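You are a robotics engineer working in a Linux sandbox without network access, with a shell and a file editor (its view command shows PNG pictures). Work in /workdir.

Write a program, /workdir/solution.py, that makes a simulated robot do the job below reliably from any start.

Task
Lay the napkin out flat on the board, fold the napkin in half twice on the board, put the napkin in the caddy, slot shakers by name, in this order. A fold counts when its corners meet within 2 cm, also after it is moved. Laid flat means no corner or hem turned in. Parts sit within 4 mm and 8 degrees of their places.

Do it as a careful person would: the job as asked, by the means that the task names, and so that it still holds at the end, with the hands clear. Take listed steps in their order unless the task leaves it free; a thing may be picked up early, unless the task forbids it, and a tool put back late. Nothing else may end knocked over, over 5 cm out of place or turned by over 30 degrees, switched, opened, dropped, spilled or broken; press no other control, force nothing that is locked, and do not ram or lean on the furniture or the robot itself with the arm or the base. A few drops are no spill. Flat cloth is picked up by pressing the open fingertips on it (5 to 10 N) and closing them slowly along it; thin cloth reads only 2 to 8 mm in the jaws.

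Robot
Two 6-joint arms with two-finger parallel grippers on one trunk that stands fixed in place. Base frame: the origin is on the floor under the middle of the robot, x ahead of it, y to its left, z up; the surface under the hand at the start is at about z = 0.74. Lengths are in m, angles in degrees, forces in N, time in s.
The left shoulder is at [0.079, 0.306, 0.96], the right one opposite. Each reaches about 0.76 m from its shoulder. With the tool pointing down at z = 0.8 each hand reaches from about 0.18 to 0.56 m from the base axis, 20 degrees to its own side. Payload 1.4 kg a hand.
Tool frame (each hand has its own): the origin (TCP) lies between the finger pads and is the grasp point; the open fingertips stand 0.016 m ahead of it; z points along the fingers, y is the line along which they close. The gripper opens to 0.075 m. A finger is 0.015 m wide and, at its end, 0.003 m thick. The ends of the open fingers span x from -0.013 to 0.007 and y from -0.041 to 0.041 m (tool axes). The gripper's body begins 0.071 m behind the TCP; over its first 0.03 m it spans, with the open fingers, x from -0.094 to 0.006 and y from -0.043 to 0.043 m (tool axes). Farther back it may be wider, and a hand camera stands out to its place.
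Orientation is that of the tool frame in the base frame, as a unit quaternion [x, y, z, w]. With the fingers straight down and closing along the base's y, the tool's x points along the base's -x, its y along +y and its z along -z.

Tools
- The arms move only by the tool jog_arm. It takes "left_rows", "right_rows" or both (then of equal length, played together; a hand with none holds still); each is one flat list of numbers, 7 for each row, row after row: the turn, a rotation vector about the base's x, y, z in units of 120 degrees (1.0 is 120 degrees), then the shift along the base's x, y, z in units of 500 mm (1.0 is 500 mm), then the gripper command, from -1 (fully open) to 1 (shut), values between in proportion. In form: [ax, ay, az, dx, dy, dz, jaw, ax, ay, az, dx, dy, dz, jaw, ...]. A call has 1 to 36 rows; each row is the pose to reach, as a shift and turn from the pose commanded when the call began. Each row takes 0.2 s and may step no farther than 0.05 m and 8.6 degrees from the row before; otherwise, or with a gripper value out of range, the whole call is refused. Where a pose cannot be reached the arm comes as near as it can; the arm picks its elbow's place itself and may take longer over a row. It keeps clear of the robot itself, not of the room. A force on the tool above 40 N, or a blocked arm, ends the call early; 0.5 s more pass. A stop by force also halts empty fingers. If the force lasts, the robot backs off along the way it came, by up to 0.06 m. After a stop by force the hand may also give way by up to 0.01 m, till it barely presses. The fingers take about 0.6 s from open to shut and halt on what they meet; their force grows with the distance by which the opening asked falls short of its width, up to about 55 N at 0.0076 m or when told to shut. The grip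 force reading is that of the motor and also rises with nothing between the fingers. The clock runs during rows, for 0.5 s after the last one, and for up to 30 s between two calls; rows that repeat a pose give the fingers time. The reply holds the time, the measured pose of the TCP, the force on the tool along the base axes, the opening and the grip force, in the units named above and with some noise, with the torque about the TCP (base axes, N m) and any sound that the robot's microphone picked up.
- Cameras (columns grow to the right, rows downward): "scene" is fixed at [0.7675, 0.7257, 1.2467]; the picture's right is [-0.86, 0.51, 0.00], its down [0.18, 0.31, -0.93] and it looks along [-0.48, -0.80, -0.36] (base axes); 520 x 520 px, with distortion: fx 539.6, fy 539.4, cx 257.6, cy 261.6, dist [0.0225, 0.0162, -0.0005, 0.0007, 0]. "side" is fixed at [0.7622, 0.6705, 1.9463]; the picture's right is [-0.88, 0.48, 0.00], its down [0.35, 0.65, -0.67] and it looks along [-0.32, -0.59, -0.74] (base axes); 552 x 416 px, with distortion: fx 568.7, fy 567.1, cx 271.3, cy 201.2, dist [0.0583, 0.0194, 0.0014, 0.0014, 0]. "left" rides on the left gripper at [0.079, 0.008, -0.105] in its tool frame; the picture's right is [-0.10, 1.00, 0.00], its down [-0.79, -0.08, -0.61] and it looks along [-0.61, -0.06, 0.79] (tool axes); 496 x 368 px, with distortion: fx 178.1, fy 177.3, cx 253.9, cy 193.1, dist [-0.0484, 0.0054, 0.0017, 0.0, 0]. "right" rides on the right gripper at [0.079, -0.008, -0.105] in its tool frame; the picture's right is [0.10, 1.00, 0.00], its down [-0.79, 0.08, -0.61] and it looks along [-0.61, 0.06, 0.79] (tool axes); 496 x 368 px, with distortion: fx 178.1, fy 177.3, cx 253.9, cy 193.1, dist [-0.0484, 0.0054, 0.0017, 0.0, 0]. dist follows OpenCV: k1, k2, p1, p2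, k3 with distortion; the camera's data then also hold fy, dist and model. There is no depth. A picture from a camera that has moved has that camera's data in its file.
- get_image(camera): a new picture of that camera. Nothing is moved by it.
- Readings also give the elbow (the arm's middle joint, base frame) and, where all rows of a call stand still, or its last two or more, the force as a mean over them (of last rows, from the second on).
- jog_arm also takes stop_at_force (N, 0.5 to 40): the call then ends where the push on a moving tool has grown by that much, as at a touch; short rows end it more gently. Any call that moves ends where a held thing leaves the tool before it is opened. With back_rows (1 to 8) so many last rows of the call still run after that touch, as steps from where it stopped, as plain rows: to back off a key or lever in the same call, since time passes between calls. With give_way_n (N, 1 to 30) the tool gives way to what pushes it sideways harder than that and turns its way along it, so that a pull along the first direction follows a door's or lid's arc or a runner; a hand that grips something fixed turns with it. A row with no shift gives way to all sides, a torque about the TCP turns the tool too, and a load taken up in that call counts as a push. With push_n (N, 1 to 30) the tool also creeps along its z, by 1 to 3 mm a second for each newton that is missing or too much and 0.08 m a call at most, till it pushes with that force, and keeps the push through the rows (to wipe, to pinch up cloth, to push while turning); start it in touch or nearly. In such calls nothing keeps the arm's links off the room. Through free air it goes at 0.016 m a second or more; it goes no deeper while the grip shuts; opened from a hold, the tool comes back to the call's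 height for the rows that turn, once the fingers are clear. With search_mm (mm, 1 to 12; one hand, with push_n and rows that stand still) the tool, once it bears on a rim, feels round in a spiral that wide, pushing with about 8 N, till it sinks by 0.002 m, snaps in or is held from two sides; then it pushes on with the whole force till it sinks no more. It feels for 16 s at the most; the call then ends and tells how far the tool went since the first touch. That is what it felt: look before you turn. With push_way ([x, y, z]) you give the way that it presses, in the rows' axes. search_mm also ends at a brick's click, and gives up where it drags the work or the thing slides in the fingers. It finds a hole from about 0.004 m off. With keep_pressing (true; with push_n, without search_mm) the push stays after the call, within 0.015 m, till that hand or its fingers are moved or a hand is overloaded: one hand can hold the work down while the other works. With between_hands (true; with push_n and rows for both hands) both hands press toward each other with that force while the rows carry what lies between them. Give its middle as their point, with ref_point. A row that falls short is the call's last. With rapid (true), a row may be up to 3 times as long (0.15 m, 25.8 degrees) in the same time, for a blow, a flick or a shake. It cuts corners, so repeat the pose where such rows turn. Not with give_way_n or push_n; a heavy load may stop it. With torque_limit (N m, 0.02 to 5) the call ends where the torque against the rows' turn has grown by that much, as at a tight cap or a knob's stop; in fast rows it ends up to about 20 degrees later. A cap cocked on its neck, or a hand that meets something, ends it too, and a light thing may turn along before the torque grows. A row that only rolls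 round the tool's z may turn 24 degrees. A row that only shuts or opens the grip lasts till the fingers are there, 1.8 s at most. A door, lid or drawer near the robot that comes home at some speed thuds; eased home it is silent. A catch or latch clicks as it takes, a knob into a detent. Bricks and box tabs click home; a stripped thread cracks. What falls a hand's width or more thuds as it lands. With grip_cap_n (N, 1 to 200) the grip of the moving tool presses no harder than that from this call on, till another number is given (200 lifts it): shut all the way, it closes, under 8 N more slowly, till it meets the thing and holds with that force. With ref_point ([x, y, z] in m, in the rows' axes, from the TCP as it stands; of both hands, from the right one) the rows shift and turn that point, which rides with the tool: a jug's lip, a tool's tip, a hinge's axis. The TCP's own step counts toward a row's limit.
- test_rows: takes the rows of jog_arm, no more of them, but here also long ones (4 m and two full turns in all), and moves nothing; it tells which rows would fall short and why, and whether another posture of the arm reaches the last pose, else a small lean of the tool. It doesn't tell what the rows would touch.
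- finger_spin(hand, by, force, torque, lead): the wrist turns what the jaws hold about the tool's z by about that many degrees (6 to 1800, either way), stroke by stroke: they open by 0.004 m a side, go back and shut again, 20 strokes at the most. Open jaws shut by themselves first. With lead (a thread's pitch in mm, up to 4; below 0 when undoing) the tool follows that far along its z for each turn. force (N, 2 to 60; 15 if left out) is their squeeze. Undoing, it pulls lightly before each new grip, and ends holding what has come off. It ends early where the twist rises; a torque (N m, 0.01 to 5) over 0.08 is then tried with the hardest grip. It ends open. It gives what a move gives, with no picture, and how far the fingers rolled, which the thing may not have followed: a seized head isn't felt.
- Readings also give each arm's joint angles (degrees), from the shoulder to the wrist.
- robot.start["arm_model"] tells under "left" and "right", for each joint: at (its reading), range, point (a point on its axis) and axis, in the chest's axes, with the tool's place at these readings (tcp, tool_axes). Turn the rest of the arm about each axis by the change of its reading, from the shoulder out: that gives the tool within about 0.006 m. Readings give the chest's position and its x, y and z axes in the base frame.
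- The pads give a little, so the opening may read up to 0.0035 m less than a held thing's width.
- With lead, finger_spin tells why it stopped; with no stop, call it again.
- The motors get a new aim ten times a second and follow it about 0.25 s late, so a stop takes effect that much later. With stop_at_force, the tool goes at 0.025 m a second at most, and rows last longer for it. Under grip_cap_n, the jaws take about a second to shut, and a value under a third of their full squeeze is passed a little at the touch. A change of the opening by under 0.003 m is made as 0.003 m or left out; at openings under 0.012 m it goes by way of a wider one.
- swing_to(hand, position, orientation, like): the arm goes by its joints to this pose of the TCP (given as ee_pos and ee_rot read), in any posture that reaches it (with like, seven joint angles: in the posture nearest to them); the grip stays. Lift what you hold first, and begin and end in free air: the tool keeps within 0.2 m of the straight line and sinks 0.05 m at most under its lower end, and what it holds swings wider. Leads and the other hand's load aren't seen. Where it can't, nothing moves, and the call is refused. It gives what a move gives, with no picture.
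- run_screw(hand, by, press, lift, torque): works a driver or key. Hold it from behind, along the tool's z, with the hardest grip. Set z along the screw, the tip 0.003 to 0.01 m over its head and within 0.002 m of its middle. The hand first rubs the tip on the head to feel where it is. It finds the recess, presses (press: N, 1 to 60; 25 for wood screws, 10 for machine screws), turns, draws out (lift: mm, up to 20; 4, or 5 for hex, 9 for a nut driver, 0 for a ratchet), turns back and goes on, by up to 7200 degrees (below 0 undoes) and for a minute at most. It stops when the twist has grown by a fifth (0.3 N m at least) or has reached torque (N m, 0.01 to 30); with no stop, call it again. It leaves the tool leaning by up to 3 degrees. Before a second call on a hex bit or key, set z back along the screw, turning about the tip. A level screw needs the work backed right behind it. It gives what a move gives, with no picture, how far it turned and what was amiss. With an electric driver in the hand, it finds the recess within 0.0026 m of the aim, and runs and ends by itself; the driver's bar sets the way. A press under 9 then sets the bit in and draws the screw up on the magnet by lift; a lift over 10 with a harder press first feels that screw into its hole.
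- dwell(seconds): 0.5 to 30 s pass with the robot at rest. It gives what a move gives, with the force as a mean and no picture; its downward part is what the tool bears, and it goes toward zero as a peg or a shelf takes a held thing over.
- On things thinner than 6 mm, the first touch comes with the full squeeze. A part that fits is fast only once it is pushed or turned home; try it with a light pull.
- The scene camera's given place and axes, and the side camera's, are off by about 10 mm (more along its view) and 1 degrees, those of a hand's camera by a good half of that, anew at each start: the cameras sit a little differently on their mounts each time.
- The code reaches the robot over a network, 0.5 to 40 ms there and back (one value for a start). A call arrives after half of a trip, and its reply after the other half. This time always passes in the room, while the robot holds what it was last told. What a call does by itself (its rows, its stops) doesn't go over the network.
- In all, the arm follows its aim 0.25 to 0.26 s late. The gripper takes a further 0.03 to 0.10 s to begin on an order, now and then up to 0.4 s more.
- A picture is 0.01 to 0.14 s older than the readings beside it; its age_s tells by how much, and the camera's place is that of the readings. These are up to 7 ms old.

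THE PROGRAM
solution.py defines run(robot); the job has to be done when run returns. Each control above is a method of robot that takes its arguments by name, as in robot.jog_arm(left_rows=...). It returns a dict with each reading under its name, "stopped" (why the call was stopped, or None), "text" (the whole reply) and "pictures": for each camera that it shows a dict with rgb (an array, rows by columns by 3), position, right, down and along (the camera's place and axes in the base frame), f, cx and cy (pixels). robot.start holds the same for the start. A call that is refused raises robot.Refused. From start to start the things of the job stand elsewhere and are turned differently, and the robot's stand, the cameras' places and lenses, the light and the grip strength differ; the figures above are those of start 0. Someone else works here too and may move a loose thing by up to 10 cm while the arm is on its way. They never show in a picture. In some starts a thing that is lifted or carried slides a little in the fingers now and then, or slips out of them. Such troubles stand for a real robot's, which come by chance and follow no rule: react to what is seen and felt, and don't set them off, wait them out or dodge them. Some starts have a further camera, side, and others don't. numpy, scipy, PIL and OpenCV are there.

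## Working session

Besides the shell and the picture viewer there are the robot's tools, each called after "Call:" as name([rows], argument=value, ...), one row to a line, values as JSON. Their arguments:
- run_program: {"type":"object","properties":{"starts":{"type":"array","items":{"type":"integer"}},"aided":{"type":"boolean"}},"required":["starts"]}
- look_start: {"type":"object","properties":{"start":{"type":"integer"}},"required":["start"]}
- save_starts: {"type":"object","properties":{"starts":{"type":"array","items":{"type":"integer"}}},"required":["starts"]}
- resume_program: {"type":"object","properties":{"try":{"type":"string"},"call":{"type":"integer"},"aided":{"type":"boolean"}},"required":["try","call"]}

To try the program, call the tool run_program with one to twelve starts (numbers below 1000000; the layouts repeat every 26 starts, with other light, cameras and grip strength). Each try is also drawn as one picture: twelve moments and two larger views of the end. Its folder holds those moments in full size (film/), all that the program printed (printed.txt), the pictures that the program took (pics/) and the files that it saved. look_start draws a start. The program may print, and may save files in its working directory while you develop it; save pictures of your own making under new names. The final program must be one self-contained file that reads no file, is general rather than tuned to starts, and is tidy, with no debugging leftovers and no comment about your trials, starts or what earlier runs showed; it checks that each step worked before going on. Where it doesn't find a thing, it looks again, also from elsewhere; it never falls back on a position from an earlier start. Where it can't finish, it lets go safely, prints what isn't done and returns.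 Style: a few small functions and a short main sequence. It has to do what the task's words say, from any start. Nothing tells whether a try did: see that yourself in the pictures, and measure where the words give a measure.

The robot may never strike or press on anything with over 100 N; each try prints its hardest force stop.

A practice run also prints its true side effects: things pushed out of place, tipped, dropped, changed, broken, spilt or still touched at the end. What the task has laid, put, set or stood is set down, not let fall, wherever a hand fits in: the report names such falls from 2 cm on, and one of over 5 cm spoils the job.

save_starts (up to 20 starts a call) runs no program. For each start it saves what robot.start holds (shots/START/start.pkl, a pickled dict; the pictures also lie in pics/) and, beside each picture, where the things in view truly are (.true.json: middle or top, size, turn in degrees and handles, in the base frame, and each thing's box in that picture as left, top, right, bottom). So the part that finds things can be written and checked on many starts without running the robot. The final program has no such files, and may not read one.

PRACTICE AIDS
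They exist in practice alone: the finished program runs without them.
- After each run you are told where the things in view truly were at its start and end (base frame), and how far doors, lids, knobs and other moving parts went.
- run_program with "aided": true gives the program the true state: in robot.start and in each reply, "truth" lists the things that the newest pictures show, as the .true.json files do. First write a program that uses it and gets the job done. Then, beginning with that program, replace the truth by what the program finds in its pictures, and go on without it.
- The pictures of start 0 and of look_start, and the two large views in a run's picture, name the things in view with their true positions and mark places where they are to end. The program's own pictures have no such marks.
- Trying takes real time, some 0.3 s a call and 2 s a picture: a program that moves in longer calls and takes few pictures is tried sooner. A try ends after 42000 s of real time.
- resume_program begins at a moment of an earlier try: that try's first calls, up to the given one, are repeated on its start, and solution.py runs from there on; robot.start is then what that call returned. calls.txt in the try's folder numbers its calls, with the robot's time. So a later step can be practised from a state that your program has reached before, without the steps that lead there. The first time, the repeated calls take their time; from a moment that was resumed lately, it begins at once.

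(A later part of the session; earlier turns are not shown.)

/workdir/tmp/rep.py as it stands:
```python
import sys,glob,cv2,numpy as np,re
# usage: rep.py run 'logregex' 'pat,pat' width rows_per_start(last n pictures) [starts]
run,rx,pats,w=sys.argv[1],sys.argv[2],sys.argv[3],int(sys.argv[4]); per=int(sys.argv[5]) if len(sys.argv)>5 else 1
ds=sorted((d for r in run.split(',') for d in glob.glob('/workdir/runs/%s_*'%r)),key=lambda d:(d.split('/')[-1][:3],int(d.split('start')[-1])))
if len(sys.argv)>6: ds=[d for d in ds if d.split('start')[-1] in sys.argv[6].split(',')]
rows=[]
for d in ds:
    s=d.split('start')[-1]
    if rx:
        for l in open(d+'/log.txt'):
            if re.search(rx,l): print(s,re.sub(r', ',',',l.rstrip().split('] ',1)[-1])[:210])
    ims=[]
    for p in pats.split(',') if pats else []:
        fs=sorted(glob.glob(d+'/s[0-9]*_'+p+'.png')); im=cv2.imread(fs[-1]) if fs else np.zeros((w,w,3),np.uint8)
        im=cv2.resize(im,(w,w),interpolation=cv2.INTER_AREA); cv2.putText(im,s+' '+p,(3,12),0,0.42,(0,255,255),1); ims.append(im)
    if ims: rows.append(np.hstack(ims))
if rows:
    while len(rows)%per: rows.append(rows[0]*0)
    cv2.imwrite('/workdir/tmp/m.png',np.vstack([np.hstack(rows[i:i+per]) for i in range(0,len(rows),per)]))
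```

```bash
cd /workdir; cat exp/base.py exp/wrap.py exp/p7.py exp/p11.py dev/debug.py
```

```text
X, Y = np.eye(3)[:2]
START = int(os.getcwd().split("start")[-1].split("_")[0]) if "start" in os.getcwd() else 0
def state(rig, tag, cams=()):
    for c in cams or ("scene",):
        im = SPY[0].get_image(camera=c)["pictures"][c]["rgb"]
        if cams: cv2.imwrite("s%03d_%s_%s.png" % (SPY[0].n, tag, c), im[..., ::-1])
    C = truth("napkin", "own_corners"); B = truth("board", "top")
    d = lambda i, j: int(round(1000 * np.linalg.norm(C[i] - C[j])))
    log("@" + tag, ((C - B) * 1000).round().astype(int).tolist(), "sides", [d(0, 1), d(1, 2), d(2, 3), d(3, 0)], "diag", [d(0, 2), d(1, 3)],
        "open", truth("napkin", "lies_open"), "top", int(1000 * (truth("napkin", "top_z") - BOARD_Z)))
    return C
def resumed(robot, run, k):
    import glob
    return restore(robot, sorted(glob.glob("/workdir/runs/%s_start%d/cp*.pkl" % (run, START)))[k], START)[0]
def variant():
    L = open("/workdir/tmp/queue.txt").read().split("\n"); open("/workdir/tmp/queue.txt", "w").write("\n".join(L[1:]))
    log("variant", L[0]); return eval("dict(" + L[0] + ")")
def spread(C):
    return int(1000 * max(np.linalg.norm(a - b) for a in C for b in C))

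def truth_now(rig):
    SPY[0].get_image(camera="scene"); return truth("napkin", "own_corners")
def pairs(rig, tag):
    """corners relative to the board, in the order far-left, near-left, near-right, far-right of the flat napkin"""
    C = truth_now(rig)[[1, 2, 3, 0]]; D = ((C - board_top(rig)[:3, 3]) * 1000).round().astype(int)
    log("#" + tag, D.tolist(), "L", (D[0] - D[1]).tolist(), "R", (D[3] - D[2]).tolist(), "spread", spread(C)); return C
AID = [True]
def note(rig, tag, views, napkin=None, point=None):
    C = None
    line = ""
    if SPY[0].truth:
        C = truth("napkin", "own_corners"); B = board_top(rig)[:3, 3]
        err = [int(1000 * np.linalg.norm((C - p)[:, :2], axis=1).min()) for p in napkin.corners] if napkin else None
        line = "z%s open %.2f err %s" % (((C - B)[:, 2] * 1000).round().astype(int), truth("napkin", "lies_open"), np.array(err))
    if napkin: log("@" + tag[:6], line, "A%.2f" % napkin.area, (napkin.sides() * 1000).astype(int), "b%s" % np.array([int(1000 * napkin.bluntness(k)) for k in range(4)]))
    pickle.dump(dict(views=[dict(v.__dict__, rgb=v.rgb.astype(np.float16), free=v.free.astype(np.uint8)) for v in views], state=rig.world.state, C=C, open=truth("napkin", "lies_open") if C is not None else 0), open("k%03d_%s.pkl" % (SPY[0].n, tag), "wb"))
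    z = BOARD_Z if point is None else point[2]
    g = Grid(board_top(rig)[:3, 3] if point is None else point, (0.44, 0.44) if point is None else (0.3, 0.3), 0.001); P = [g.picture(v, z + 0.002) for v in views]
    w = [s * (1e-6 + np.exp(-np.linalg.norm(g.xy - v.place[:2] - [0.05, 0], axis=-1) / 0.01 + 20)) for (c, s), v in zip(P, views)]
    im = np.clip(sum(c * k[..., None] for (c, s), k in zip(P, w)) / (sum(w)[..., None] + 1e-12), 0, 255).astype(np.uint8)[..., ::-1].copy()
    for c in [] if C is None else C: cv2.circle(im, tuple(int(k) for k in g.cell(c)[::-1]), 4, (0, 255, 0), 1)
    for c in napkin.corners if napkin else []: cv2.circle(im, tuple(int(k) for k in g.cell(c)[::-1]), 2, (255, 255, 0), -1)
    cv2.imwrite("s%03d_%s.png" % (SPY[0].n, tag), im[::-1, ::-1]); checkpoint(rig)
TAG = ["start"]
_nob = napkin_on_board
def napkin_on_board(rig, views):
    n = _nob(rig, views); RIG[:] = [rig]; note(rig, TAG[0], views, n); return n
_pick_up = pick_up
def pick_up(rig, pinches, *a, **k):
    ok = _pick_up(rig, pinches, *a, **k)
    log("pick", ok, [(h[0], "t%d" % round(np.degrees(np.arccos(-p.pose(rig, h)[2, 2]))), ((rig.tip(h) - p.middle - p.drift * p.bite)[:2] * 1000).round().astype(int).tolist(), rig.gap(h)) for h, p in pinches.items()])
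    return ok
def tagged(name):
    f = globals()[name]
    def g(*a, **k):
        TAG[0] = name[:11]; return f(*a, **k)
    globals()[name] = g
for name in ("draw_corners_out", "unroll_corner", "fold_by_corners", "push_away", "draw_into_caddy"): tagged(name)

PAR = dict(inset=0.012, bite=0.045, first='right', left=(-0.002, -0.003, 0.011), right=(-0.006, 0.0, 0.011), d1=0.027, d2=0.032, slope2=0.002, spring=0.9, h=0.012,
           path=[(-0.09, 0.335), (-0.065, 0.3), (0.005, 0.255), (0.13, 0.14), (0.09, 0.13), (0.04, 0.1)],
           carry=[(-0.06, 0.12, 0.049), (-0.01, 0.01, 0.034), (0.09, -0.09, 0.014)])
def snap2(tag, cam="scene"):
    im = SPY[0].get_image(camera=cam)["pictures"][cam]
    if cam != "scene":
        return cv2.imwrite("s%03d_%s.png" % (SPY[0].n, tag), cv2.resize(im["rgb"][10:330, 94:414], (440, 440))[..., ::-1])
    v = View(im); u = v.project(truth("napkin", "own_corners").mean(0) + 0.02 * UP).astype(int)
    a = np.pad(im["rgb"], ((120, 120), (120, 120), (0, 0)))[u[1]:u[1] + 240, u[0]:u[0] + 240]
    if a.size: cv2.imwrite("s%03d_%s.png" % (SPY[0].n, tag), cv2.resize(a, (440, 440))[..., ::-1])
def probe(tag):
    rig = RIG[0]; snap2("p" + tag); C = truth("napkin", "own_corners"); B = board_top(rig)[:3, 3]
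    log("#" + tag, ((C - B) * 1000).round().astype(int).tolist(), "tips", [((rig.tip(h) - B) * 1000).round().astype(int).tolist() for h in HANDS], [rig.gap(h) for h in HANDS]); return C
def result(rig, tag):
    C = truth_now(rig); D = ((C - board_top(rig)[:3, 3]) * 1000).round().astype(int)
    order = min(([0, 1, 2, 3], [0, 3, 1, 2], [0, 2, 1, 3]), key=lambda o: np.linalg.norm(D[o[0]] - D[o[1]]) + np.linalg.norm(D[o[2]] - D[o[3]]))
    log("=" + tag, D.tolist(), "pairs", [(D[order[k]] - D[order[k + 1]]).tolist() for k in (0, 2)], "spread", spread(C), "open", truth("napkin", "lies_open"), "top", int(1000 * (truth("napkin", "top_z") - BOARD_Z)))

def shaker_truth(rig):
    SPY[0].get_image(camera="scene"); return {t["name"].split()[0]: t for t in SPY[0].truth if t["name"].endswith("shaker")}
def in_caddy(p):
    c = [t for t in SPY[0].truth + SPY[0].start.get("truth", []) if t["name"] == "caddy"][0]; o = np.array(c["top"]) + [0.036, 0, -0.006] if "top" in c else np.array(c["centre"]) - [0, 0, 0.015]
    return np.array(p) - o
def held_truth():
    S = [t for t in SPY[0].truth if t["name"].endswith("shaker")]
    t = max(S, key=lambda t: t["centre"][2]) if HELD[0] is None else ([t for t in S if t["name"].startswith(HELD[0])] or [None])[0]
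    return t and (t["name"][:3], (in_caddy(t["centre"]) * 1000).round().astype(int).tolist(), t["tilt"])
HELD = [None]
def aligned(rig, hand, miss):
    if SPY[0].truth: log("  miss", (miss * 1000).round(1), "true", held_truth(), "gap", rig.gap(hand))
def pressed(rig, hand, h):
    snap2("pressed", hand)
    if SPY[0].truth: log("  pressed %.1f" % (h * 1000), "true", held_truth(), "F", rig.reading[hand + "_contact_force"])
def taken(rig, hand, tilt, name):
    HELD[0] = name; log("taken", hand, tilt, name, hand and rig.gap(hand), hand and hand in rig.loads and (rig.loads[hand][8:].mean(0) * 1000).round(1)); checkpoint(rig)
_look = Rig.look
def look(self, hand, rough=False):
    v = _look(self, hand, rough)
    if TAG[0] == "shakers":
        pickle.dump(dict(view=dict(v.__dict__, rgb=v.rgb.astype(np.float16), free=v.free.astype(np.uint8)), state=self.world.state, hand=hand, truth=SPY[0].truth, load=self.loads.get(hand)), open("v%03d.pkl" % SPY[0].n, "wb"))
    return v
Rig.look = look
_cbp = cap_by_parallax
def cap_by_parallax(views, near):
    r = _cbp(views, near); log("  cap", None if r is None else ((r - near) * 1000).round(1), None if r is None else round(r[2], 3)); return r
def stage(rig, name, f, *a):
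    try: return f(rig, *a)
    except Unfinished as e: log("UNFINISHED", name, e)
def saved_napkin(rig, run, call):
    import glob
    views = []
    for d in pickle.load(open(glob.glob("/workdir/runs/%s_start%d/k%03d_*.pkl" % (run, START, call))[0], "rb"))["views"]:
        v = View.__new__(View); v.__dict__.update(d, rgb=d["rgb"].astype(np.float32), free=d["free"].astype(np.float32)); views.append(v)
    return _nob(rig, views)
def at_call(robot, run, call):
    rig = restore(robot, "/workdir/runs/%s_start%d/cp%03d.pkl" % (run, START, call), START)[0]; log("clock", time.strftime("%H:%M:%S")); return rig
def fold_middle(rig, strip, V):
    C = strip.corners; bite = V.get("bite", 0.06)
    near, far = (C[1] + C[2]) / 2, (C[0] + C[3]) / 2; along = unit(C[1] - C[2]); inward = np.cross(along, UP)
    centre = near + V.get("f", 0.5) * ((far - near) @ inward) * inward
    hand = min(HANDS, key=lambda hand: max(rig.distance(hand, centre + y * along) for y in (0.06, -0.14)))
    pinch = Pinch(centre - bite / 2 * along, centre + bite / 2 * along, 0)
    if pick_up(rig, {hand: pinch}):
        snap2("held", hand); probe("held"); L = NAPKIN_SIDE / 2 - bite / 2
        P = lambda y, z: tool_pose(centre + y * along + z * UP, pinch.heading)
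        if V.get("low"):
            rig.go({hand: [P(0, 0.06), P(0, L - 0.01)]}, 0.1); probe("top"); steps = [(-0.04, L - 0.01), (-0.1, L - 0.04), (-0.15, 0.04), (-0.165, 0.02)]
        else:
            rig.go({hand: [P(0, 0.08), P(0.01, L + 0.03), P(0.07, L + 0.035)]}, 0.1); probe("top"); steps = [(0.045, L - 0.005), (-0.025, L - 0.05), (-0.1, 0.025), (-0.13, 0.018)]
        rig.go({hand: [P(y, z) for y, z in steps]}, V.get("speed", 0.1)); probe("down"); snap2("down", hand)
    rig.grip({hand: 0.03}, rows=3); rig.rise([hand], CLEAR_Z, 0.1)
def fold_flip(rig, strip, V):
    C = strip.corners; along = unit(C[1] - C[2]); inward = np.cross(along, UP); hand = "right"; h = V.get("h", 0.012)
    if "yaw" in V:
        m = C[2] + V["inset"] * unit(along + inward); a = unit(inward - along); pinch = Pinch(m - 0.0225 * a, m + 0.0225 * a, 45); a = m
        offset = V["inset"] * unit(inward - along)
    else:
        start = strip.outline[np.linalg.norm(strip.outline - (C[2] + V["f"] * (C[3] - C[2])), axis=1).argmin()]
        pinch = hem_pinch(start, np.cross(unit(C[3] - C[2]), UP), V["d"], 0, 0.003); a = at_height(pinch.first, BOARD_Z)
        offset = (np.linalg.norm(start - C[2]) - 0.006) * inward - (V["d"] + 0.012) * along
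    if pick_up(rig, {hand: pinch}):
        snap2("held", hand); probe("held"); end = C[1]
        def P(t):
            b = end + offset; mid, L = (a + b) / 2, (b - a) / 2
            return tool_pose(mid - L * np.cos(t) + (h + V.get("k", 0.95) * np.linalg.norm(L) * np.sin(t)) * UP, pinch.heading + V.get("yaw", 0) * np.clip(t / np.pi * 2 - 0.5, 0, 1))
        rig.go({hand: [P(t) for t in np.radians([20, 45, 70, 90])]}, 0.1); probe("top")
        rig.go({hand: [P(t) for t in np.radians([105, 120, 140, 165, 180])]}, 0.1); rig.settle({hand: rig.eased(hand, P(np.pi))}, 0.002)
        probe("down"); snap2("down", hand)
    rig.grip({hand: 0.05}, rows=4); rig.rise([hand], CLEAR_Z, 0.1)
LR = ("ridge", 0.045, 0.012)
VARIANTS = [dict(bite=0.06), dict(bite=0.045, l=LR), dict(bite=0.075), dict(f=0.35, l=LR), dict(f=0.65), dict(low=1, l=LR), dict(bite=0.075, f=0.4, speed=0.2), dict(f=0.2, l=LR),
            dict(flip=1, yaw=90, inset=0.012), dict(flip=1, yaw=-90, inset=0.012, l=LR), dict(flip=1, yaw=0, inset=0.015), dict(flip=1, d=0.036, f=0.35, k=1.0, h=0.02, l=LR)]
def experiment(robot):
    V = VARIANTS[(START // 26 - 1) % len(VARIANTS)]; log("V", V); CAP[0] = 200
    rig = Rig(robot); survey(rig); RIG[:] = [rig]
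    n = lay_flat(rig); log("FLAT"); CAP[0] = 300
    n = push_away(rig, n); fold1(rig, n, V); TAG[0] = "strip"; n = see_napkin(rig); result(rig, "strip")
    TAG[0] = "fold2"; (fold_flip if V.get("flip") else fold_middle)(rig, n, V); TAG[0] = "square"; n = see_napkin(rig); result(rig, "square")
def close_on(rig, hand, bite, to, force=10, step=0.003):
    rig.grip({hand: bite}, rows=7, **pressing(force))
    ops = np.r_[np.linspace(bite, to, int((bite - to) / step) + 1)[1:], to, to, to]
    if rig.jog({hand: [(np.zeros(6), o) for o in ops]}, **pressing(force)): rig.grip({hand: to}, rows=3)
def ridge(rig, hand, pinch, V):
    board = board_top(rig); T = pinch.pose(rig, hand); rig.openings[hand] = V.get("pre", pinch.bite)
    rig.travel({hand: shifted(T, 0.05 * UP)}); rig.look(hand)
    above = {hand: shifted(board_top(rig) @ np.linalg.inv(board) @ T, 0.013 * UP)}
    rig.go(above, 0.1); rig.settle(above)
    if V.get("pre"):
        close_on(rig, hand, V["pre"], 0.022, 7); rig.go(above, 0.05); rig.grip({hand: pinch.bite}, rows=3); rig.settle(above); snap2("pre", hand)
    for k in range(3):
        close_on(rig, hand, pinch.bite, 0.0); log("closed", rig.gap(hand)); snap2("shut", hand); probe("shut")
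        if rig.gap(hand) < 0.0048: break
        rig.grip({hand: pinch.bite}, rows=14, **pressing(7)); rig.go(above, 0.05); rig.settle(above); probe("reopened"); snap2("reopened", hand)
    rig.rise([hand], BOARD_Z + 0.024, 0.05)
    return holds_cloth(rig, [hand])
GENTLE = [(0, 0.175), (0.13, 0.115), (0.235, 0.014), (0.26, 0.012)]
STEEP = [(0.03, 0.19), (0.21, 0.014), (0.26, 0.012)]
LANDINGS = dict(a=(STEEP, 0.12, -1, 0), b=(GENTLE, 0.12, -1, 0), c=(GENTLE, 0.24, -1, 0), d=(GENTLE, 0.12, 1, 0), e=(GENTLE, 0.12, 1, 35), f=(STEEP, 0.05, -1, 0))
def fold_middle(rig, n, V):
    C = n.corners; bite = 0.075
    near, far = (C[1] + C[2]) / 2, (C[0] + C[3]) / 2; along = unit(C[1] - C[2] + C[0] - C[3]); f = V.get("f", 0.42)
    centre = near + f * (far - near); hand = "left"
    pinch = Pinch(centre - bite / 2 * along, centre + bite / 2 * along, 0); log("centre", ((centre - board_top(rig)[:3, 3]) * 1000).round(), hand)
    if not ridge(rig, hand, pinch, V): return let_go(rig, {hand: pinch})
    B = board_top(rig)[:3, 3]; rig.go({hand: shifted(rig.tool(hand), 0.06 * UP)}, 0.1)
    for name in V["order"]:
        steps, speed, sign, lean = LANDINGS[name]; way = sign * LEFT
        P = lambda s, z: leaned(tool_pose(at_height([centre[0], B[1]], BOARD_Z + z) + (s - 0.13) * way, 0), -sign * np.radians(lean) * AHEAD)
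        rig.go({hand: [tool_pose(at_height(rig.tip(hand), BOARD_Z + 0.19), 0), P(steps[0][0], 0.19), P(*steps[0])]}, 0.15); rig.grip({hand: 0.0}, rows=3); probe("top" + name)
        rig.go({hand: [P(s, z) for s, z in steps[1:]]}, speed); probe("down" + name)
    snap2("down2", hand)
    rig.jog({hand: [(np.r_[way * o / 2, 0, 0, 0], o) for o in (0.013, 0.03, 0.045, 0.06, 0.075, 0.075)]}); probe("opened")
    rig.rise([hand], CLEAR_Z, 0.08)
ORDERS = ["abcde", "bcdef", "cdefa", "defab", "efabc", "fabcd"]
def experiment(robot):
    k = (START // 26 - 1) % 12; V = dict(order=ORDERS[k % 6], f=(0.38, 0.45)[k // 6]); CAP[0] = 170
    if k % 2: V["pre"] = 0.042
    if k % 3 == 1: V["p"] = dict(first="left")
    if k % 3 == 2: V["p"] = dict(inset=0.026, bite=0.056)
    PAR.update(V.get("p", {})); log("V", V)
    rig = Rig(robot); survey(rig); RIG[:] = [rig]
    n = lay_flat(rig); log("FLAT"); CAP[0] = 330
    while not fold_by_corners(rig, push_away(rig, n)): n = lay_flat(rig)
    TAG[0] = "strip"; n = see_napkin(rig); result(rig, "strip")
    TAG[0] = "fold2"; fold_middle(rig, n, V); TAG[0] = "square"; n = see_napkin(rig); result(rig, "square")


# ---- development only
import pickle, os, time, sys, traceback
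np.set_printoptions(suppress=True, linewidth=200, precision=3)
class Spy:
    def __init__(s, robot):
        s.r, s.start, s.Refused, s.n = robot, robot.start, robot.Refused, 0
        s.truth = robot.start.get("truth"); s.calls = []; s.t = 0; s.boards = [t for t in s.truth or [] if t["name"] == "board"]
    def __getattr__(s, name):
        def call(**kw):
            if s.t > CAP[0]: raise TimeoutError("cap")
            r = getattr(s.r, name)(**kw); s.n += 1; s.t = r.get("t", s.t)
            if r.get("truth"): s.truth = r["truth"]
            s.boards = s.boards or [t for t in s.truth or [] if t["name"] == "board"]
            if r.get("stopped"): log("STOPPED", r["stopped"])
            for k in r:
                if "out of reach" in k or "short" in k: log(k, r[k])
            s.calls.append((name, kw, {k: v for k, v in r.items() if k != "pictures"}))
            return r
        return call
SPY = [None]; CAP = [1500]
def log(*a):
    with open("log.txt", "a") as f: print("[%d %.0fs]" % (SPY[0].n, SPY[0].t), *a, file=f)
def truth(name, key="centre"):
    v = np.array([t[key] for t in SPY[0].truth if t["name"] == name and key in t][0])
    if RIG and key in ("centre", "top", "own_corners", "corners"):
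        b = [t for t in SPY[0].boards if "yaw" in t][0]
        v = apply(RIG[0].world.frame("board") @ np.linalg.inv(pose([*b.get("top", b.get("centre"))[:2], TABLE_Z], turn(np.radians(b["yaw"] + 90) * UP))), v)
    return v
RIG = []; LIGHT = [None]
def snap(tag, cams=("scene",)):
    for c in cams:
        if c in ("side",) and c not in SIDE: continue
        im = SPY[0].get_image(camera=c)["pictures"][c]["rgb"]
        cv2.imwrite("s%03d_%s_%s.png" % (SPY[0].n, tag, c), im[..., ::-1])
    t = [t for t in SPY[0].truth or [] if t["name"] == "napkin"]
    if t: log("snap", tag, t[0]["own_corners"], {k: v for k, v in t[0].items() if k not in ("own_corners", "corners", "name")})
SIDE = ["side"]
def keep(tag, obj):
    pickle.dump(obj.__dict__ if isinstance(obj, View) else obj, open("k%03d_%s.pkl" % (SPY[0].n, tag), "wb"))
def checkpoint(rig, **extra):
    pickle.dump(({k: v for k, v in rig.__dict__.items() if k not in ("robot", "world")}, rig.world.state, rig.world.covariance, dict(extra, start=LIGHT[0], boards=SPY[0].boards)), open("cp%03d.pkl" % SPY[0].n, "wb"))
    log("checkpoint")
def restore(robot, path, start):
    class R0: pass
    d, state, covariance, extra = pickle.load(open(path, "rb"))
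    r0 = R0(); r0.start = extra.get("start") or pickle.load(open("/workdir/shots/%d/start.pkl" % start, "rb")); LIGHT[0] = dict(r0.start, pictures={})
    rig = Rig(r0); rig.world.state, rig.world.covariance = state, covariance
    if extra.get("boards"): SPY[0].boards = extra["boards"]
    rig.__dict__.update(d); rig.robot = robot
    RIG[:] = [rig]
    if 'left_ee_pos' in robot.start: rig.reading = robot.start
    return rig, extra
def run(robot):
    SPY[0] = Spy(robot); LIGHT[0] = dict(robot.start, pictures={})
    try: experiment(SPY[0])
    except Exception: log(traceback.format_exc())
    finally: pickle.dump(SPY[0].calls, open("calls.pkl", "wb"))
```

```bash
cd /workdir; python3 tmp/rep.py 097 'V |#held|#top|#down|=strip|=square' 'strip,held,ptop,down,square' 330 1 860,886,912,938 | cut -c1-260
```

```text
860 V {'flip': 1,'yaw': 90,'inset': 0.012}
860 =strip [[-103,-210,0],[-149,102,1],[-157,94,1],[-115,-205,4]] pairs [[12,-5,-4],[8,8,0]] spread 315 open 0.52 top 14
860 #held [[-116,-204,14],[-149,99,1],[-168,82,1],[-109,-207,16]] tips [[-238,429,212],[-106,-193,16]] [0.0,0.0027]
860 #top [[-115,-70,145],[-148,94,1],[-169,78,1],[-108,-68,147]] tips [[-238,429,212],[-122,-53,151]] [0.0,0.0027]
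860 #down [[-125,76,8],[-148,94,0],[-171,77,0],[-122,82,11]] tips [[-238,429,212],[-147,86,12]] [0.0,0.0027]
860 =square [[-131,68,12],[-157,83,1],[-178,64,1],[-130,71,20]] pairs [[-1,-3,-8],[21,19,0]] spread 52 open 0.25 top 34
886 V {'flip': 1,'yaw': -90,'inset': 0.012,'l': ('ridge',0.045,0.012)}
886 =strip [[-159,-170,1],[-111,145,1],[-148,122,6],[-153,-182,8]] pairs [[-6,12,-7],[37,23,-5]] spread 329 open 0.52 top 15
886 #held [[-151,-178,1],[-114,138,1],[-151,116,5],[-152,-179,13]] tips [[-239,431,213],[-144,-176,4]] [0.0,0.0027]
886 #top [[-142,-38,147],[-115,133,1],[-153,112,6],[-142,-38,163]] tips [[-239,431,213],[-135,-39,151]] [0.0,0.0027]
886 #down [[-137,123,8],[-115,134,1],[-153,111,8],[-138,118,25]] tips [[-239,431,213],[-133,112,11]] [0.0,0.0027]
886 =square [[-131,129,15],[-119,132,1],[-160,108,1],[-138,123,18]] pairs [[-12,-3,14],[-22,-15,-17]] spread 48 open 0.26 top 35
912 V {'flip': 1,'yaw': 0,'inset': 0.015}
912 =strip [[-146,-213,-3],[-193,98,1],[-203,81,4],[-140,-209,1]] pairs [[-6,-4,-4],[10,17,-3]] spread 314 open 0.5 top 14
912 #held [[-142,-214,2],[-196,89,1],[-206,72,-2],[-137,-208,9]] tips [[-236,431,211],[-128,-198,4]] [0.0,0.003]
912 #top [[-167,-81,141],[-196,88,1],[-206,71,-3],[-162,-76,149]] tips [[-236,431,211],[-158,-66,144]] [0.0,0.003]
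912 #down [[-201,56,3],[-198,85,-4],[-201,69,-17],[-197,60,11]] tips [[-236,431,211],[-191,71,10]] [0.0,0.003]
912 =square [[-210,63,6],[-201,85,-1],[-211,68,-9],[-201,65,5]] pairs [[-9,-2,1],[10,17,8]] spread 24 open 0.21 top 35
938 V {'flip': 1,'d': 0.036,'f': 0.35,'k': 1.0,'h': 0.02,'l': ('ridge',0.045,0.012)}
938 =strip [[-138,-201,1],[-138,116,1],[-182,89,5],[-139,-213,5]] pairs [[1,12,-4],[44,27,-4]] spread 329 open 0.54 top 16
938 #held [[-103,-193,1],[-138,104,1],[-181,80,4],[-111,-205,6]] tips [[-237,428,214],[-89,-159,4]] [0.0,0.0023]
938 #top [[-119,-92,117],[-140,99,1],[-182,71,4],[-128,-102,122]] tips [[-237,428,214],[-108,-56,117]] [0.0,0.0023]
938 #down [[-123,33,5],[-140,99,1],[-183,71,2],[-140,7,5]] tips [[-237,428,214],[-126,47,19]] [0.0,0.0023]
938 =square [[-122,24,7],[-140,99,1],[-183,71,2],[-154,1,2]] pairs [[32,23,5],[43,28,-1]] spread 99 open 0.25 top 37
```

View /workdir/tmp/m.png

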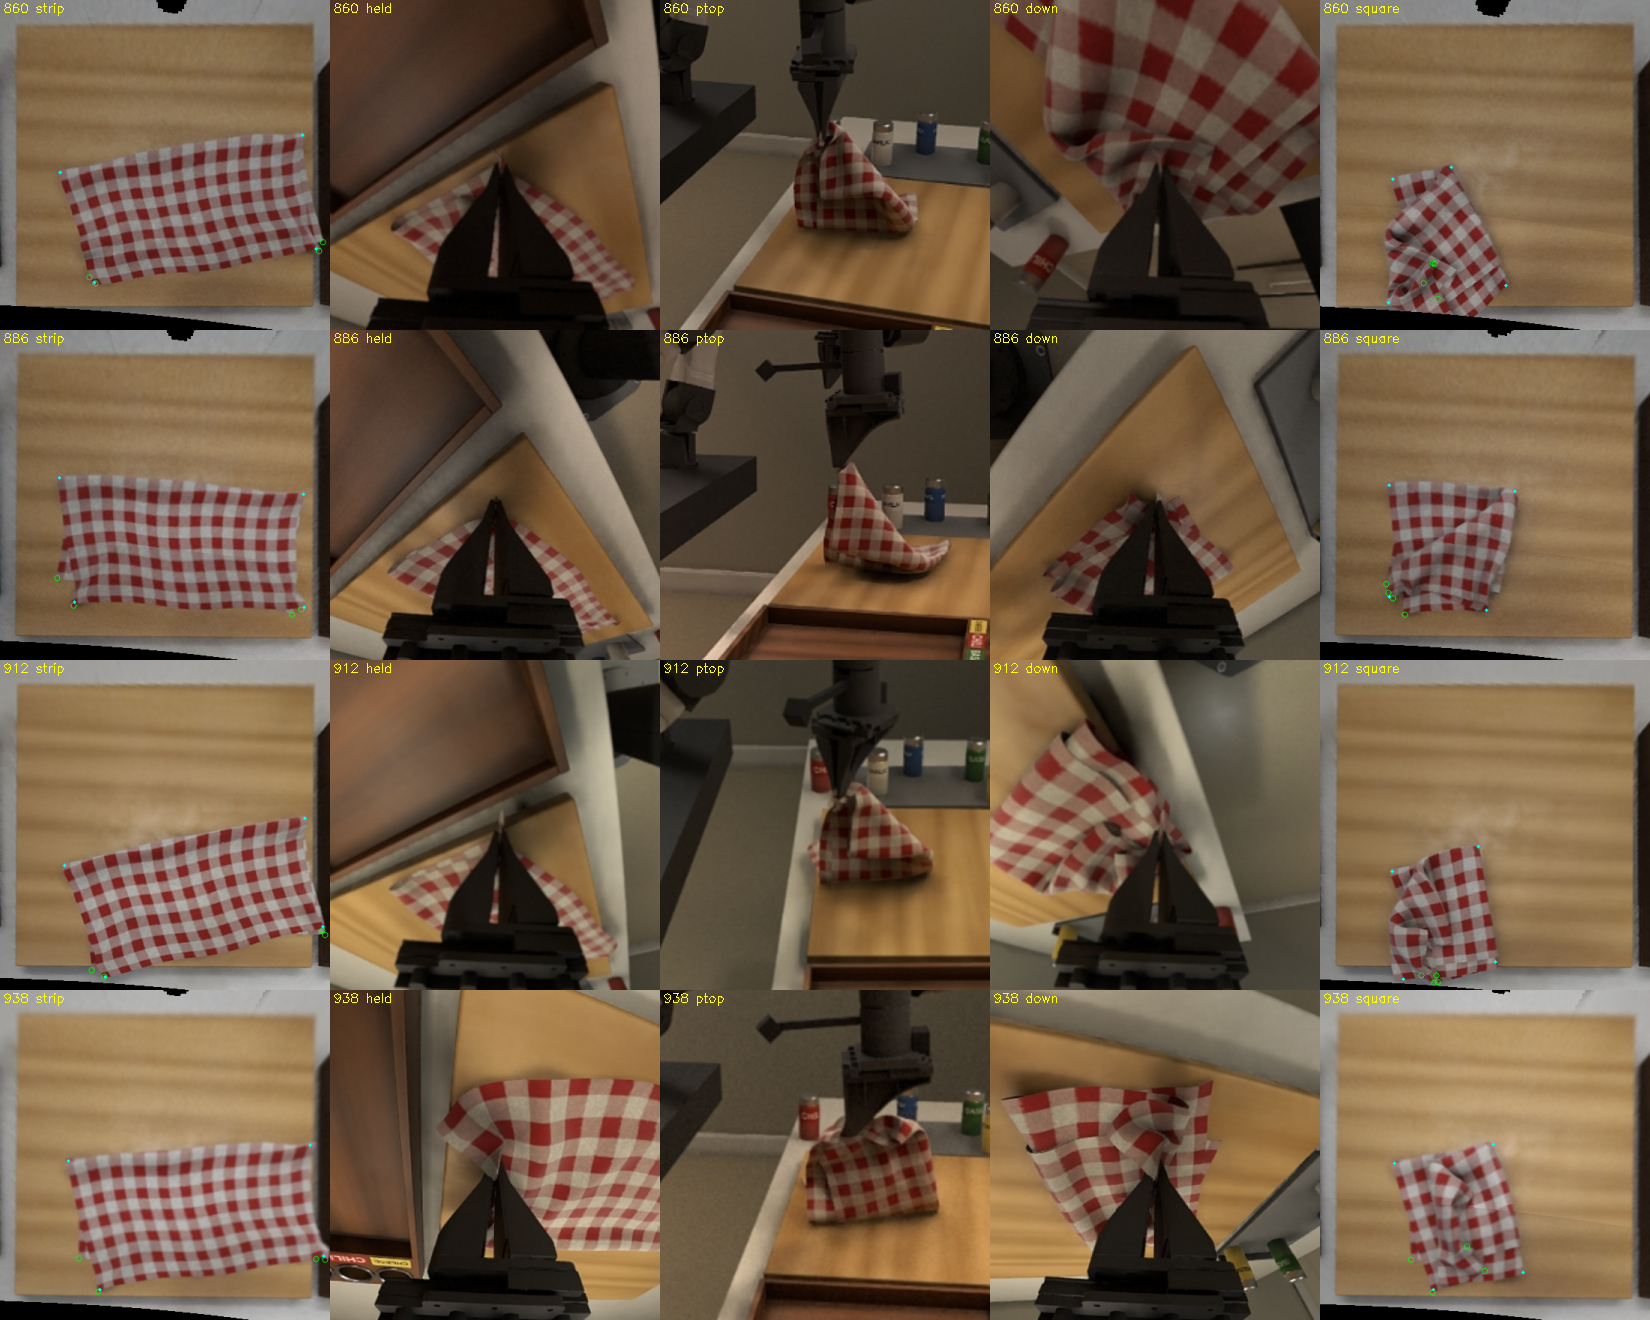

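```bash
cd /workdir; for r in $(ls runs | cut -d_ -f1 | sort -u | tail -32); do n=$(ls -d runs/${r}_* | wc -l); d=$(ls -d runs/${r}_* | head -1); echo "$r n=$n $(ls -d runs/${r}_* | sed 's/.*start//' | tr '\n' ' ' | cut -c1-60) :: $(ls $d/s*.png 2>/dev/null | sed 's/.*s[0-9]*_//; s/.png//' | uniq | tr '\n' ' ' | cut -c1-170)"; done; sed -n '/def slide/,$p' tmp/60_old.py | head -120
```

```text
072 n=1 9  :: slid 
073 n=1 9  :: slid 
074 n=1 14  :: slid 
075 n=1 9  :: start fold1 foldhang2 fold2 
076 n=1 14  :: start fold1 foldhang2 fold2 
077 n=1 11  :: start fold1 foldhang2 fold2 
078 n=1 14  :: x foldhang2 fold2 
079 n=1 14  :: x foldhang2 fold2 
080 n=1 14  :: x foldhang2 fold2 
081 n=1 14  :: x twist 
082 n=1 14  :: x twist foldhang2 fold2 
083 n=1 14  :: g 
084 n=1 14  :: g 
085 n=1 14  :: x picked hang half low placed draped 
086 n=1 11  :: x picked hang half low placed draped 
087 n=1 11  :: d12 d18 d24 d30 d36 d42 
088 n=1 11  :: d12 d18 d24 d30 d36 d42 
089 n=1 11  :: x low placed opened flipped 
090 n=1 11  :: x low placed opened flipped 
091 n=1 14  :: x low placed opened flipped 
092 n=4 11 12 4 7  :: start draw_corner unroll_corn draw_corner unroll_corn draw_corner fold slide phang phalf plow fold pplaced fold 
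093 n=6 12 15 2 23 5 7  :: 
094 n=9 10 12 13 14 2 21 5 7 9  :: start draw_corner unroll_corn draw_corner push_away fold pstep fold pstep fold pstep pplaced fold slide fold pstep fold pstep fold pstep pplaced fold pcarried caddy press
095 n=12 106 132 158 184 210 236 262 28 288 314 54 80  :: start draw_corner fold1 pplaced strip held pheld pdown down open popen square 
096 n=12 340 366 392 418 444 470 496 522 548 574 600 626  :: start draw_corner plifted lifted fold1 pplaced placed strip held pheld fold2 pdown down open popen square pswept pat ppat pswept pat ppat patted 
097 n=12 652 678 704 730 756 782 808 834 860 886 912 938  :: start draw_corner plifted fold1 pplaced strip held pheld ptop pdown down square 
098 n=12 1016 1042 1068 1094 1120 1146 1172 1198 1224 1250 964 990  :: start draw_corner pheld1 held1 ptop1 pdown1 strip pheld2 held2 ptop2 pdown2 square 
099 n=1 1042  :: held pheld top ptop down pdown open popen half phalf swept pswept end 
100 n=1 1042  :: held pheld top ptop down pdown open popen half phalf swept pswept end 
101 n=1 1042  :: held pheld top ptop down pdown open popen half phalf swept pswept end 
102 n=12 1276 1302 1328 1354 1380 1406 1432 1458 1484 1510 1536 1562  :: start draw_corner plifted fold1 pplaced strip pabove shut pshut pshut2 pheld2 held2 ptop2 pdown2 down2 square 
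103 n=12 1588 1614 1640 1666 1692 1718 1744 1770 1796 1822 1848 1874  :: start draw_corner fold_by_cor pplacedr pplacedl strip shut pshut preopened reopened shut pshut ptopa pdowna ptopb pdownb ptopc pdownc ptopd pdownd ptope pdowne down2 pope
def slide(rig, start, end, angle=0):
    """Presses the open fingertips on folded cloth and moves it as a whole, turning it by this angle."""
    hand = min(HANDS, key=lambda hand: max(rig.distance(hand, start), rig.distance(hand, end)))
    heading = rig.bearing(hand, start) / 2 - angle / 2
    above = {hand: rig.eased(hand, tool_pose(start + 0.015 * UP, heading))}
    rig.openings[hand] = FULL_OPENING
    if not rig.travel(above):
        rig.settle(above, 0.002)
        rig.grip({hand: FULL_OPENING}, rows=8, **pressing(6))
        path = [tool_pose(rig.tip(hand) + share * (end - start), heading + share * angle) for share in np.linspace(0, 1, 26)[1:]]
        rig.go({hand: path}, 0.06, **pressing(5))
    rig.rise([hand], BOARD_Z + 0.035, 0.08)


def hem_place(rig, width, least_x):
    """The middle of a near hem that lies on the board and as straight ahead of the robot as may be."""
    return place_on_board(rig, (0.04, width + 0.01), (least_x, 0))[:3, 3]


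def turn_strip(rig, strip):
    """Turns the once folded napkin clockwise till one end faces the robot; returns it as it lies."""
    for _ in range(5):
        goal = hem_place(rig, NAPKIN_SIDE / 2, HEM_X + 0.025) + NAPKIN_SIDE / 2 * AHEAD
        angle, hem = wrap(60 - strip.axis, 180) - 60, strip.corners[1:3]
        if abs(angle) < 10 and abs(strip.middle - goal)[1] < 0.03 and hem[:, 0].min() > HEM_X and all_on_board(rig, hem, 0.012):
            break
        slide(rig, strip.middle, goal, np.clip(1.4 * angle, -120, 120))
        strip = see_napkin(rig)
    return strip


def hem_frame(corners):
    """The frame of a near hem, from its left and right corner."""
    left, right = corners["left"], corners["right"]
    return pose((left + right) / 2, turn(np.radians(heading_of(left - right) - 90) * UP))


def corner_pinch(rig, hand, corner, hem, narrow):
    """A pinch of a near corner. Hands that work close together pinch square to the hem and lean apart."""
    side = side_of(hand)
    if narrow or rig.distance(hand, corner) > 0.49:
        facing = -90 * side if narrow else rig.bearing(hand, corner)
        pinch = hem_pinch(corner - 0.012 * side * hem[:3, 1], -hem[:3, 0], PAR["d2"], facing, PAR["slope2"] * narrow)
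    else:
        pinch = hem_pinch(corner, hem[:3, :3] @ direction(180 - 45 * side), PAR["d1"], 45 * side, 0)
    pinch.least_tilt = 24 * narrow
    return pinch


def lower_corners(rig):
    """The near corners of the half that lies on the board, each seen by the hand above it."""
    seen = {hand: napkin_on_board(rig, [rig.look(hand)]) for hand in HANDS}
    return all(seen.values()) and {hand: napkin.farthest(direction(135 * side_of(hand))) for hand, napkin in seen.items()}


def drape(rig, grips, width):
    """Lets the cloth hang from the hands, lays its lower half on the board and brings the held hem half way back."""
    place = hem_place(rig, width, 0.35 if width < 0.2 else 0.32)
    paths = {hand: [shifted(rig.tool(hand), [0.04, 0, 0.15])] + [shifted(T, place + [x, 0, z]) for x, z in PAR["path"]]
             for hand, T in grips.items()}
    return not rig.go(paths, 0.1) and holds_cloth(rig, HANDS)


def lay_on_lower_corners(rig, grips, corners):
    """Lowers the held corners onto the ones that lie on the board, in steps, looking at those before each."""
    width = np.linalg.norm(corners["left"] - corners["right"])
    for step in ([0.008, 0, 0.05], [0, 0, PAR["h"]], [0, 0, PAR["h"]]):
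        below = lower_corners(rig); probe("step")
        if not below:
            return
        hem = hem_frame(below)
        if width < 0.2:
            below["right"] = below["left"] - width * hem[:3, 1]
        targets = {hand: pose(below[hand] + step, hem[:3, :3]) @ shifted(T, -corners[hand]) for hand, T in grips.items()}
        rig.go(targets, 0.06)
    rig.settle(targets); probe("placed")


def fold(rig, napkin, width):
    """Lifts the cloth by its near corners, drapes it and lays these corners on the other two."""
    corners = {"left": napkin.corners[1], "right": napkin.corners[2]}
    hem = hem_frame(corners)
    pinches = {hand: corner_pinch(rig, hand, corner, hem, width < 0.2) for hand, corner in corners.items()}
    if pick_up(rig, pinches):
        grips = {}
        for hand, pinch in pinches.items():
            corners[hand] = side_of(hand) * width / 2 * LEFT
            inset = (pinch.first - napkin.corners[1 + (hand == "right")]) @ hem[:3, :3] * [1, 1, 0]
            R = hem[:3, :3].T @ rig.tool(hand)[:3, :3]
            grips[hand] = pose(corners[hand] + PAR["spring"] * inset - R @ TIP, R)
        if drape(rig, grips, width):
            lay_on_lower_corners(rig, grips, corners)
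    let_go(rig, pinches)


def draw_into_caddy(rig, napkin):
    """Draws the folded napkin by its closed corner over the rim of the caddy, low, so that it keeps its folds."""
    corner = napkin.farthest(direction(-45))
    path = apply(compartment(rig), PAR["carry"])
    hand = min(HANDS, key=lambda hand: max(rig.distance(hand, corner), rig.distance(hand, path[-1])))
    pinch = hem_pinch(corner, unit(corner - napkin.middle), 0.035, 45)
    if pick_up(rig, {hand: pinch}):
        rig.go({hand: [tool_pose(at_height(rig.tip(hand), 0.79), pinch.heading)] +
                [tool_pose(point, heading) for point, heading in zip(path, (20, 35, 45))]}, 0.08)
        probe("carried")
    rig.grip({hand: 0.04}, rows=4)
    rig.rise([hand], CLEAR_Z, 0.1)
```

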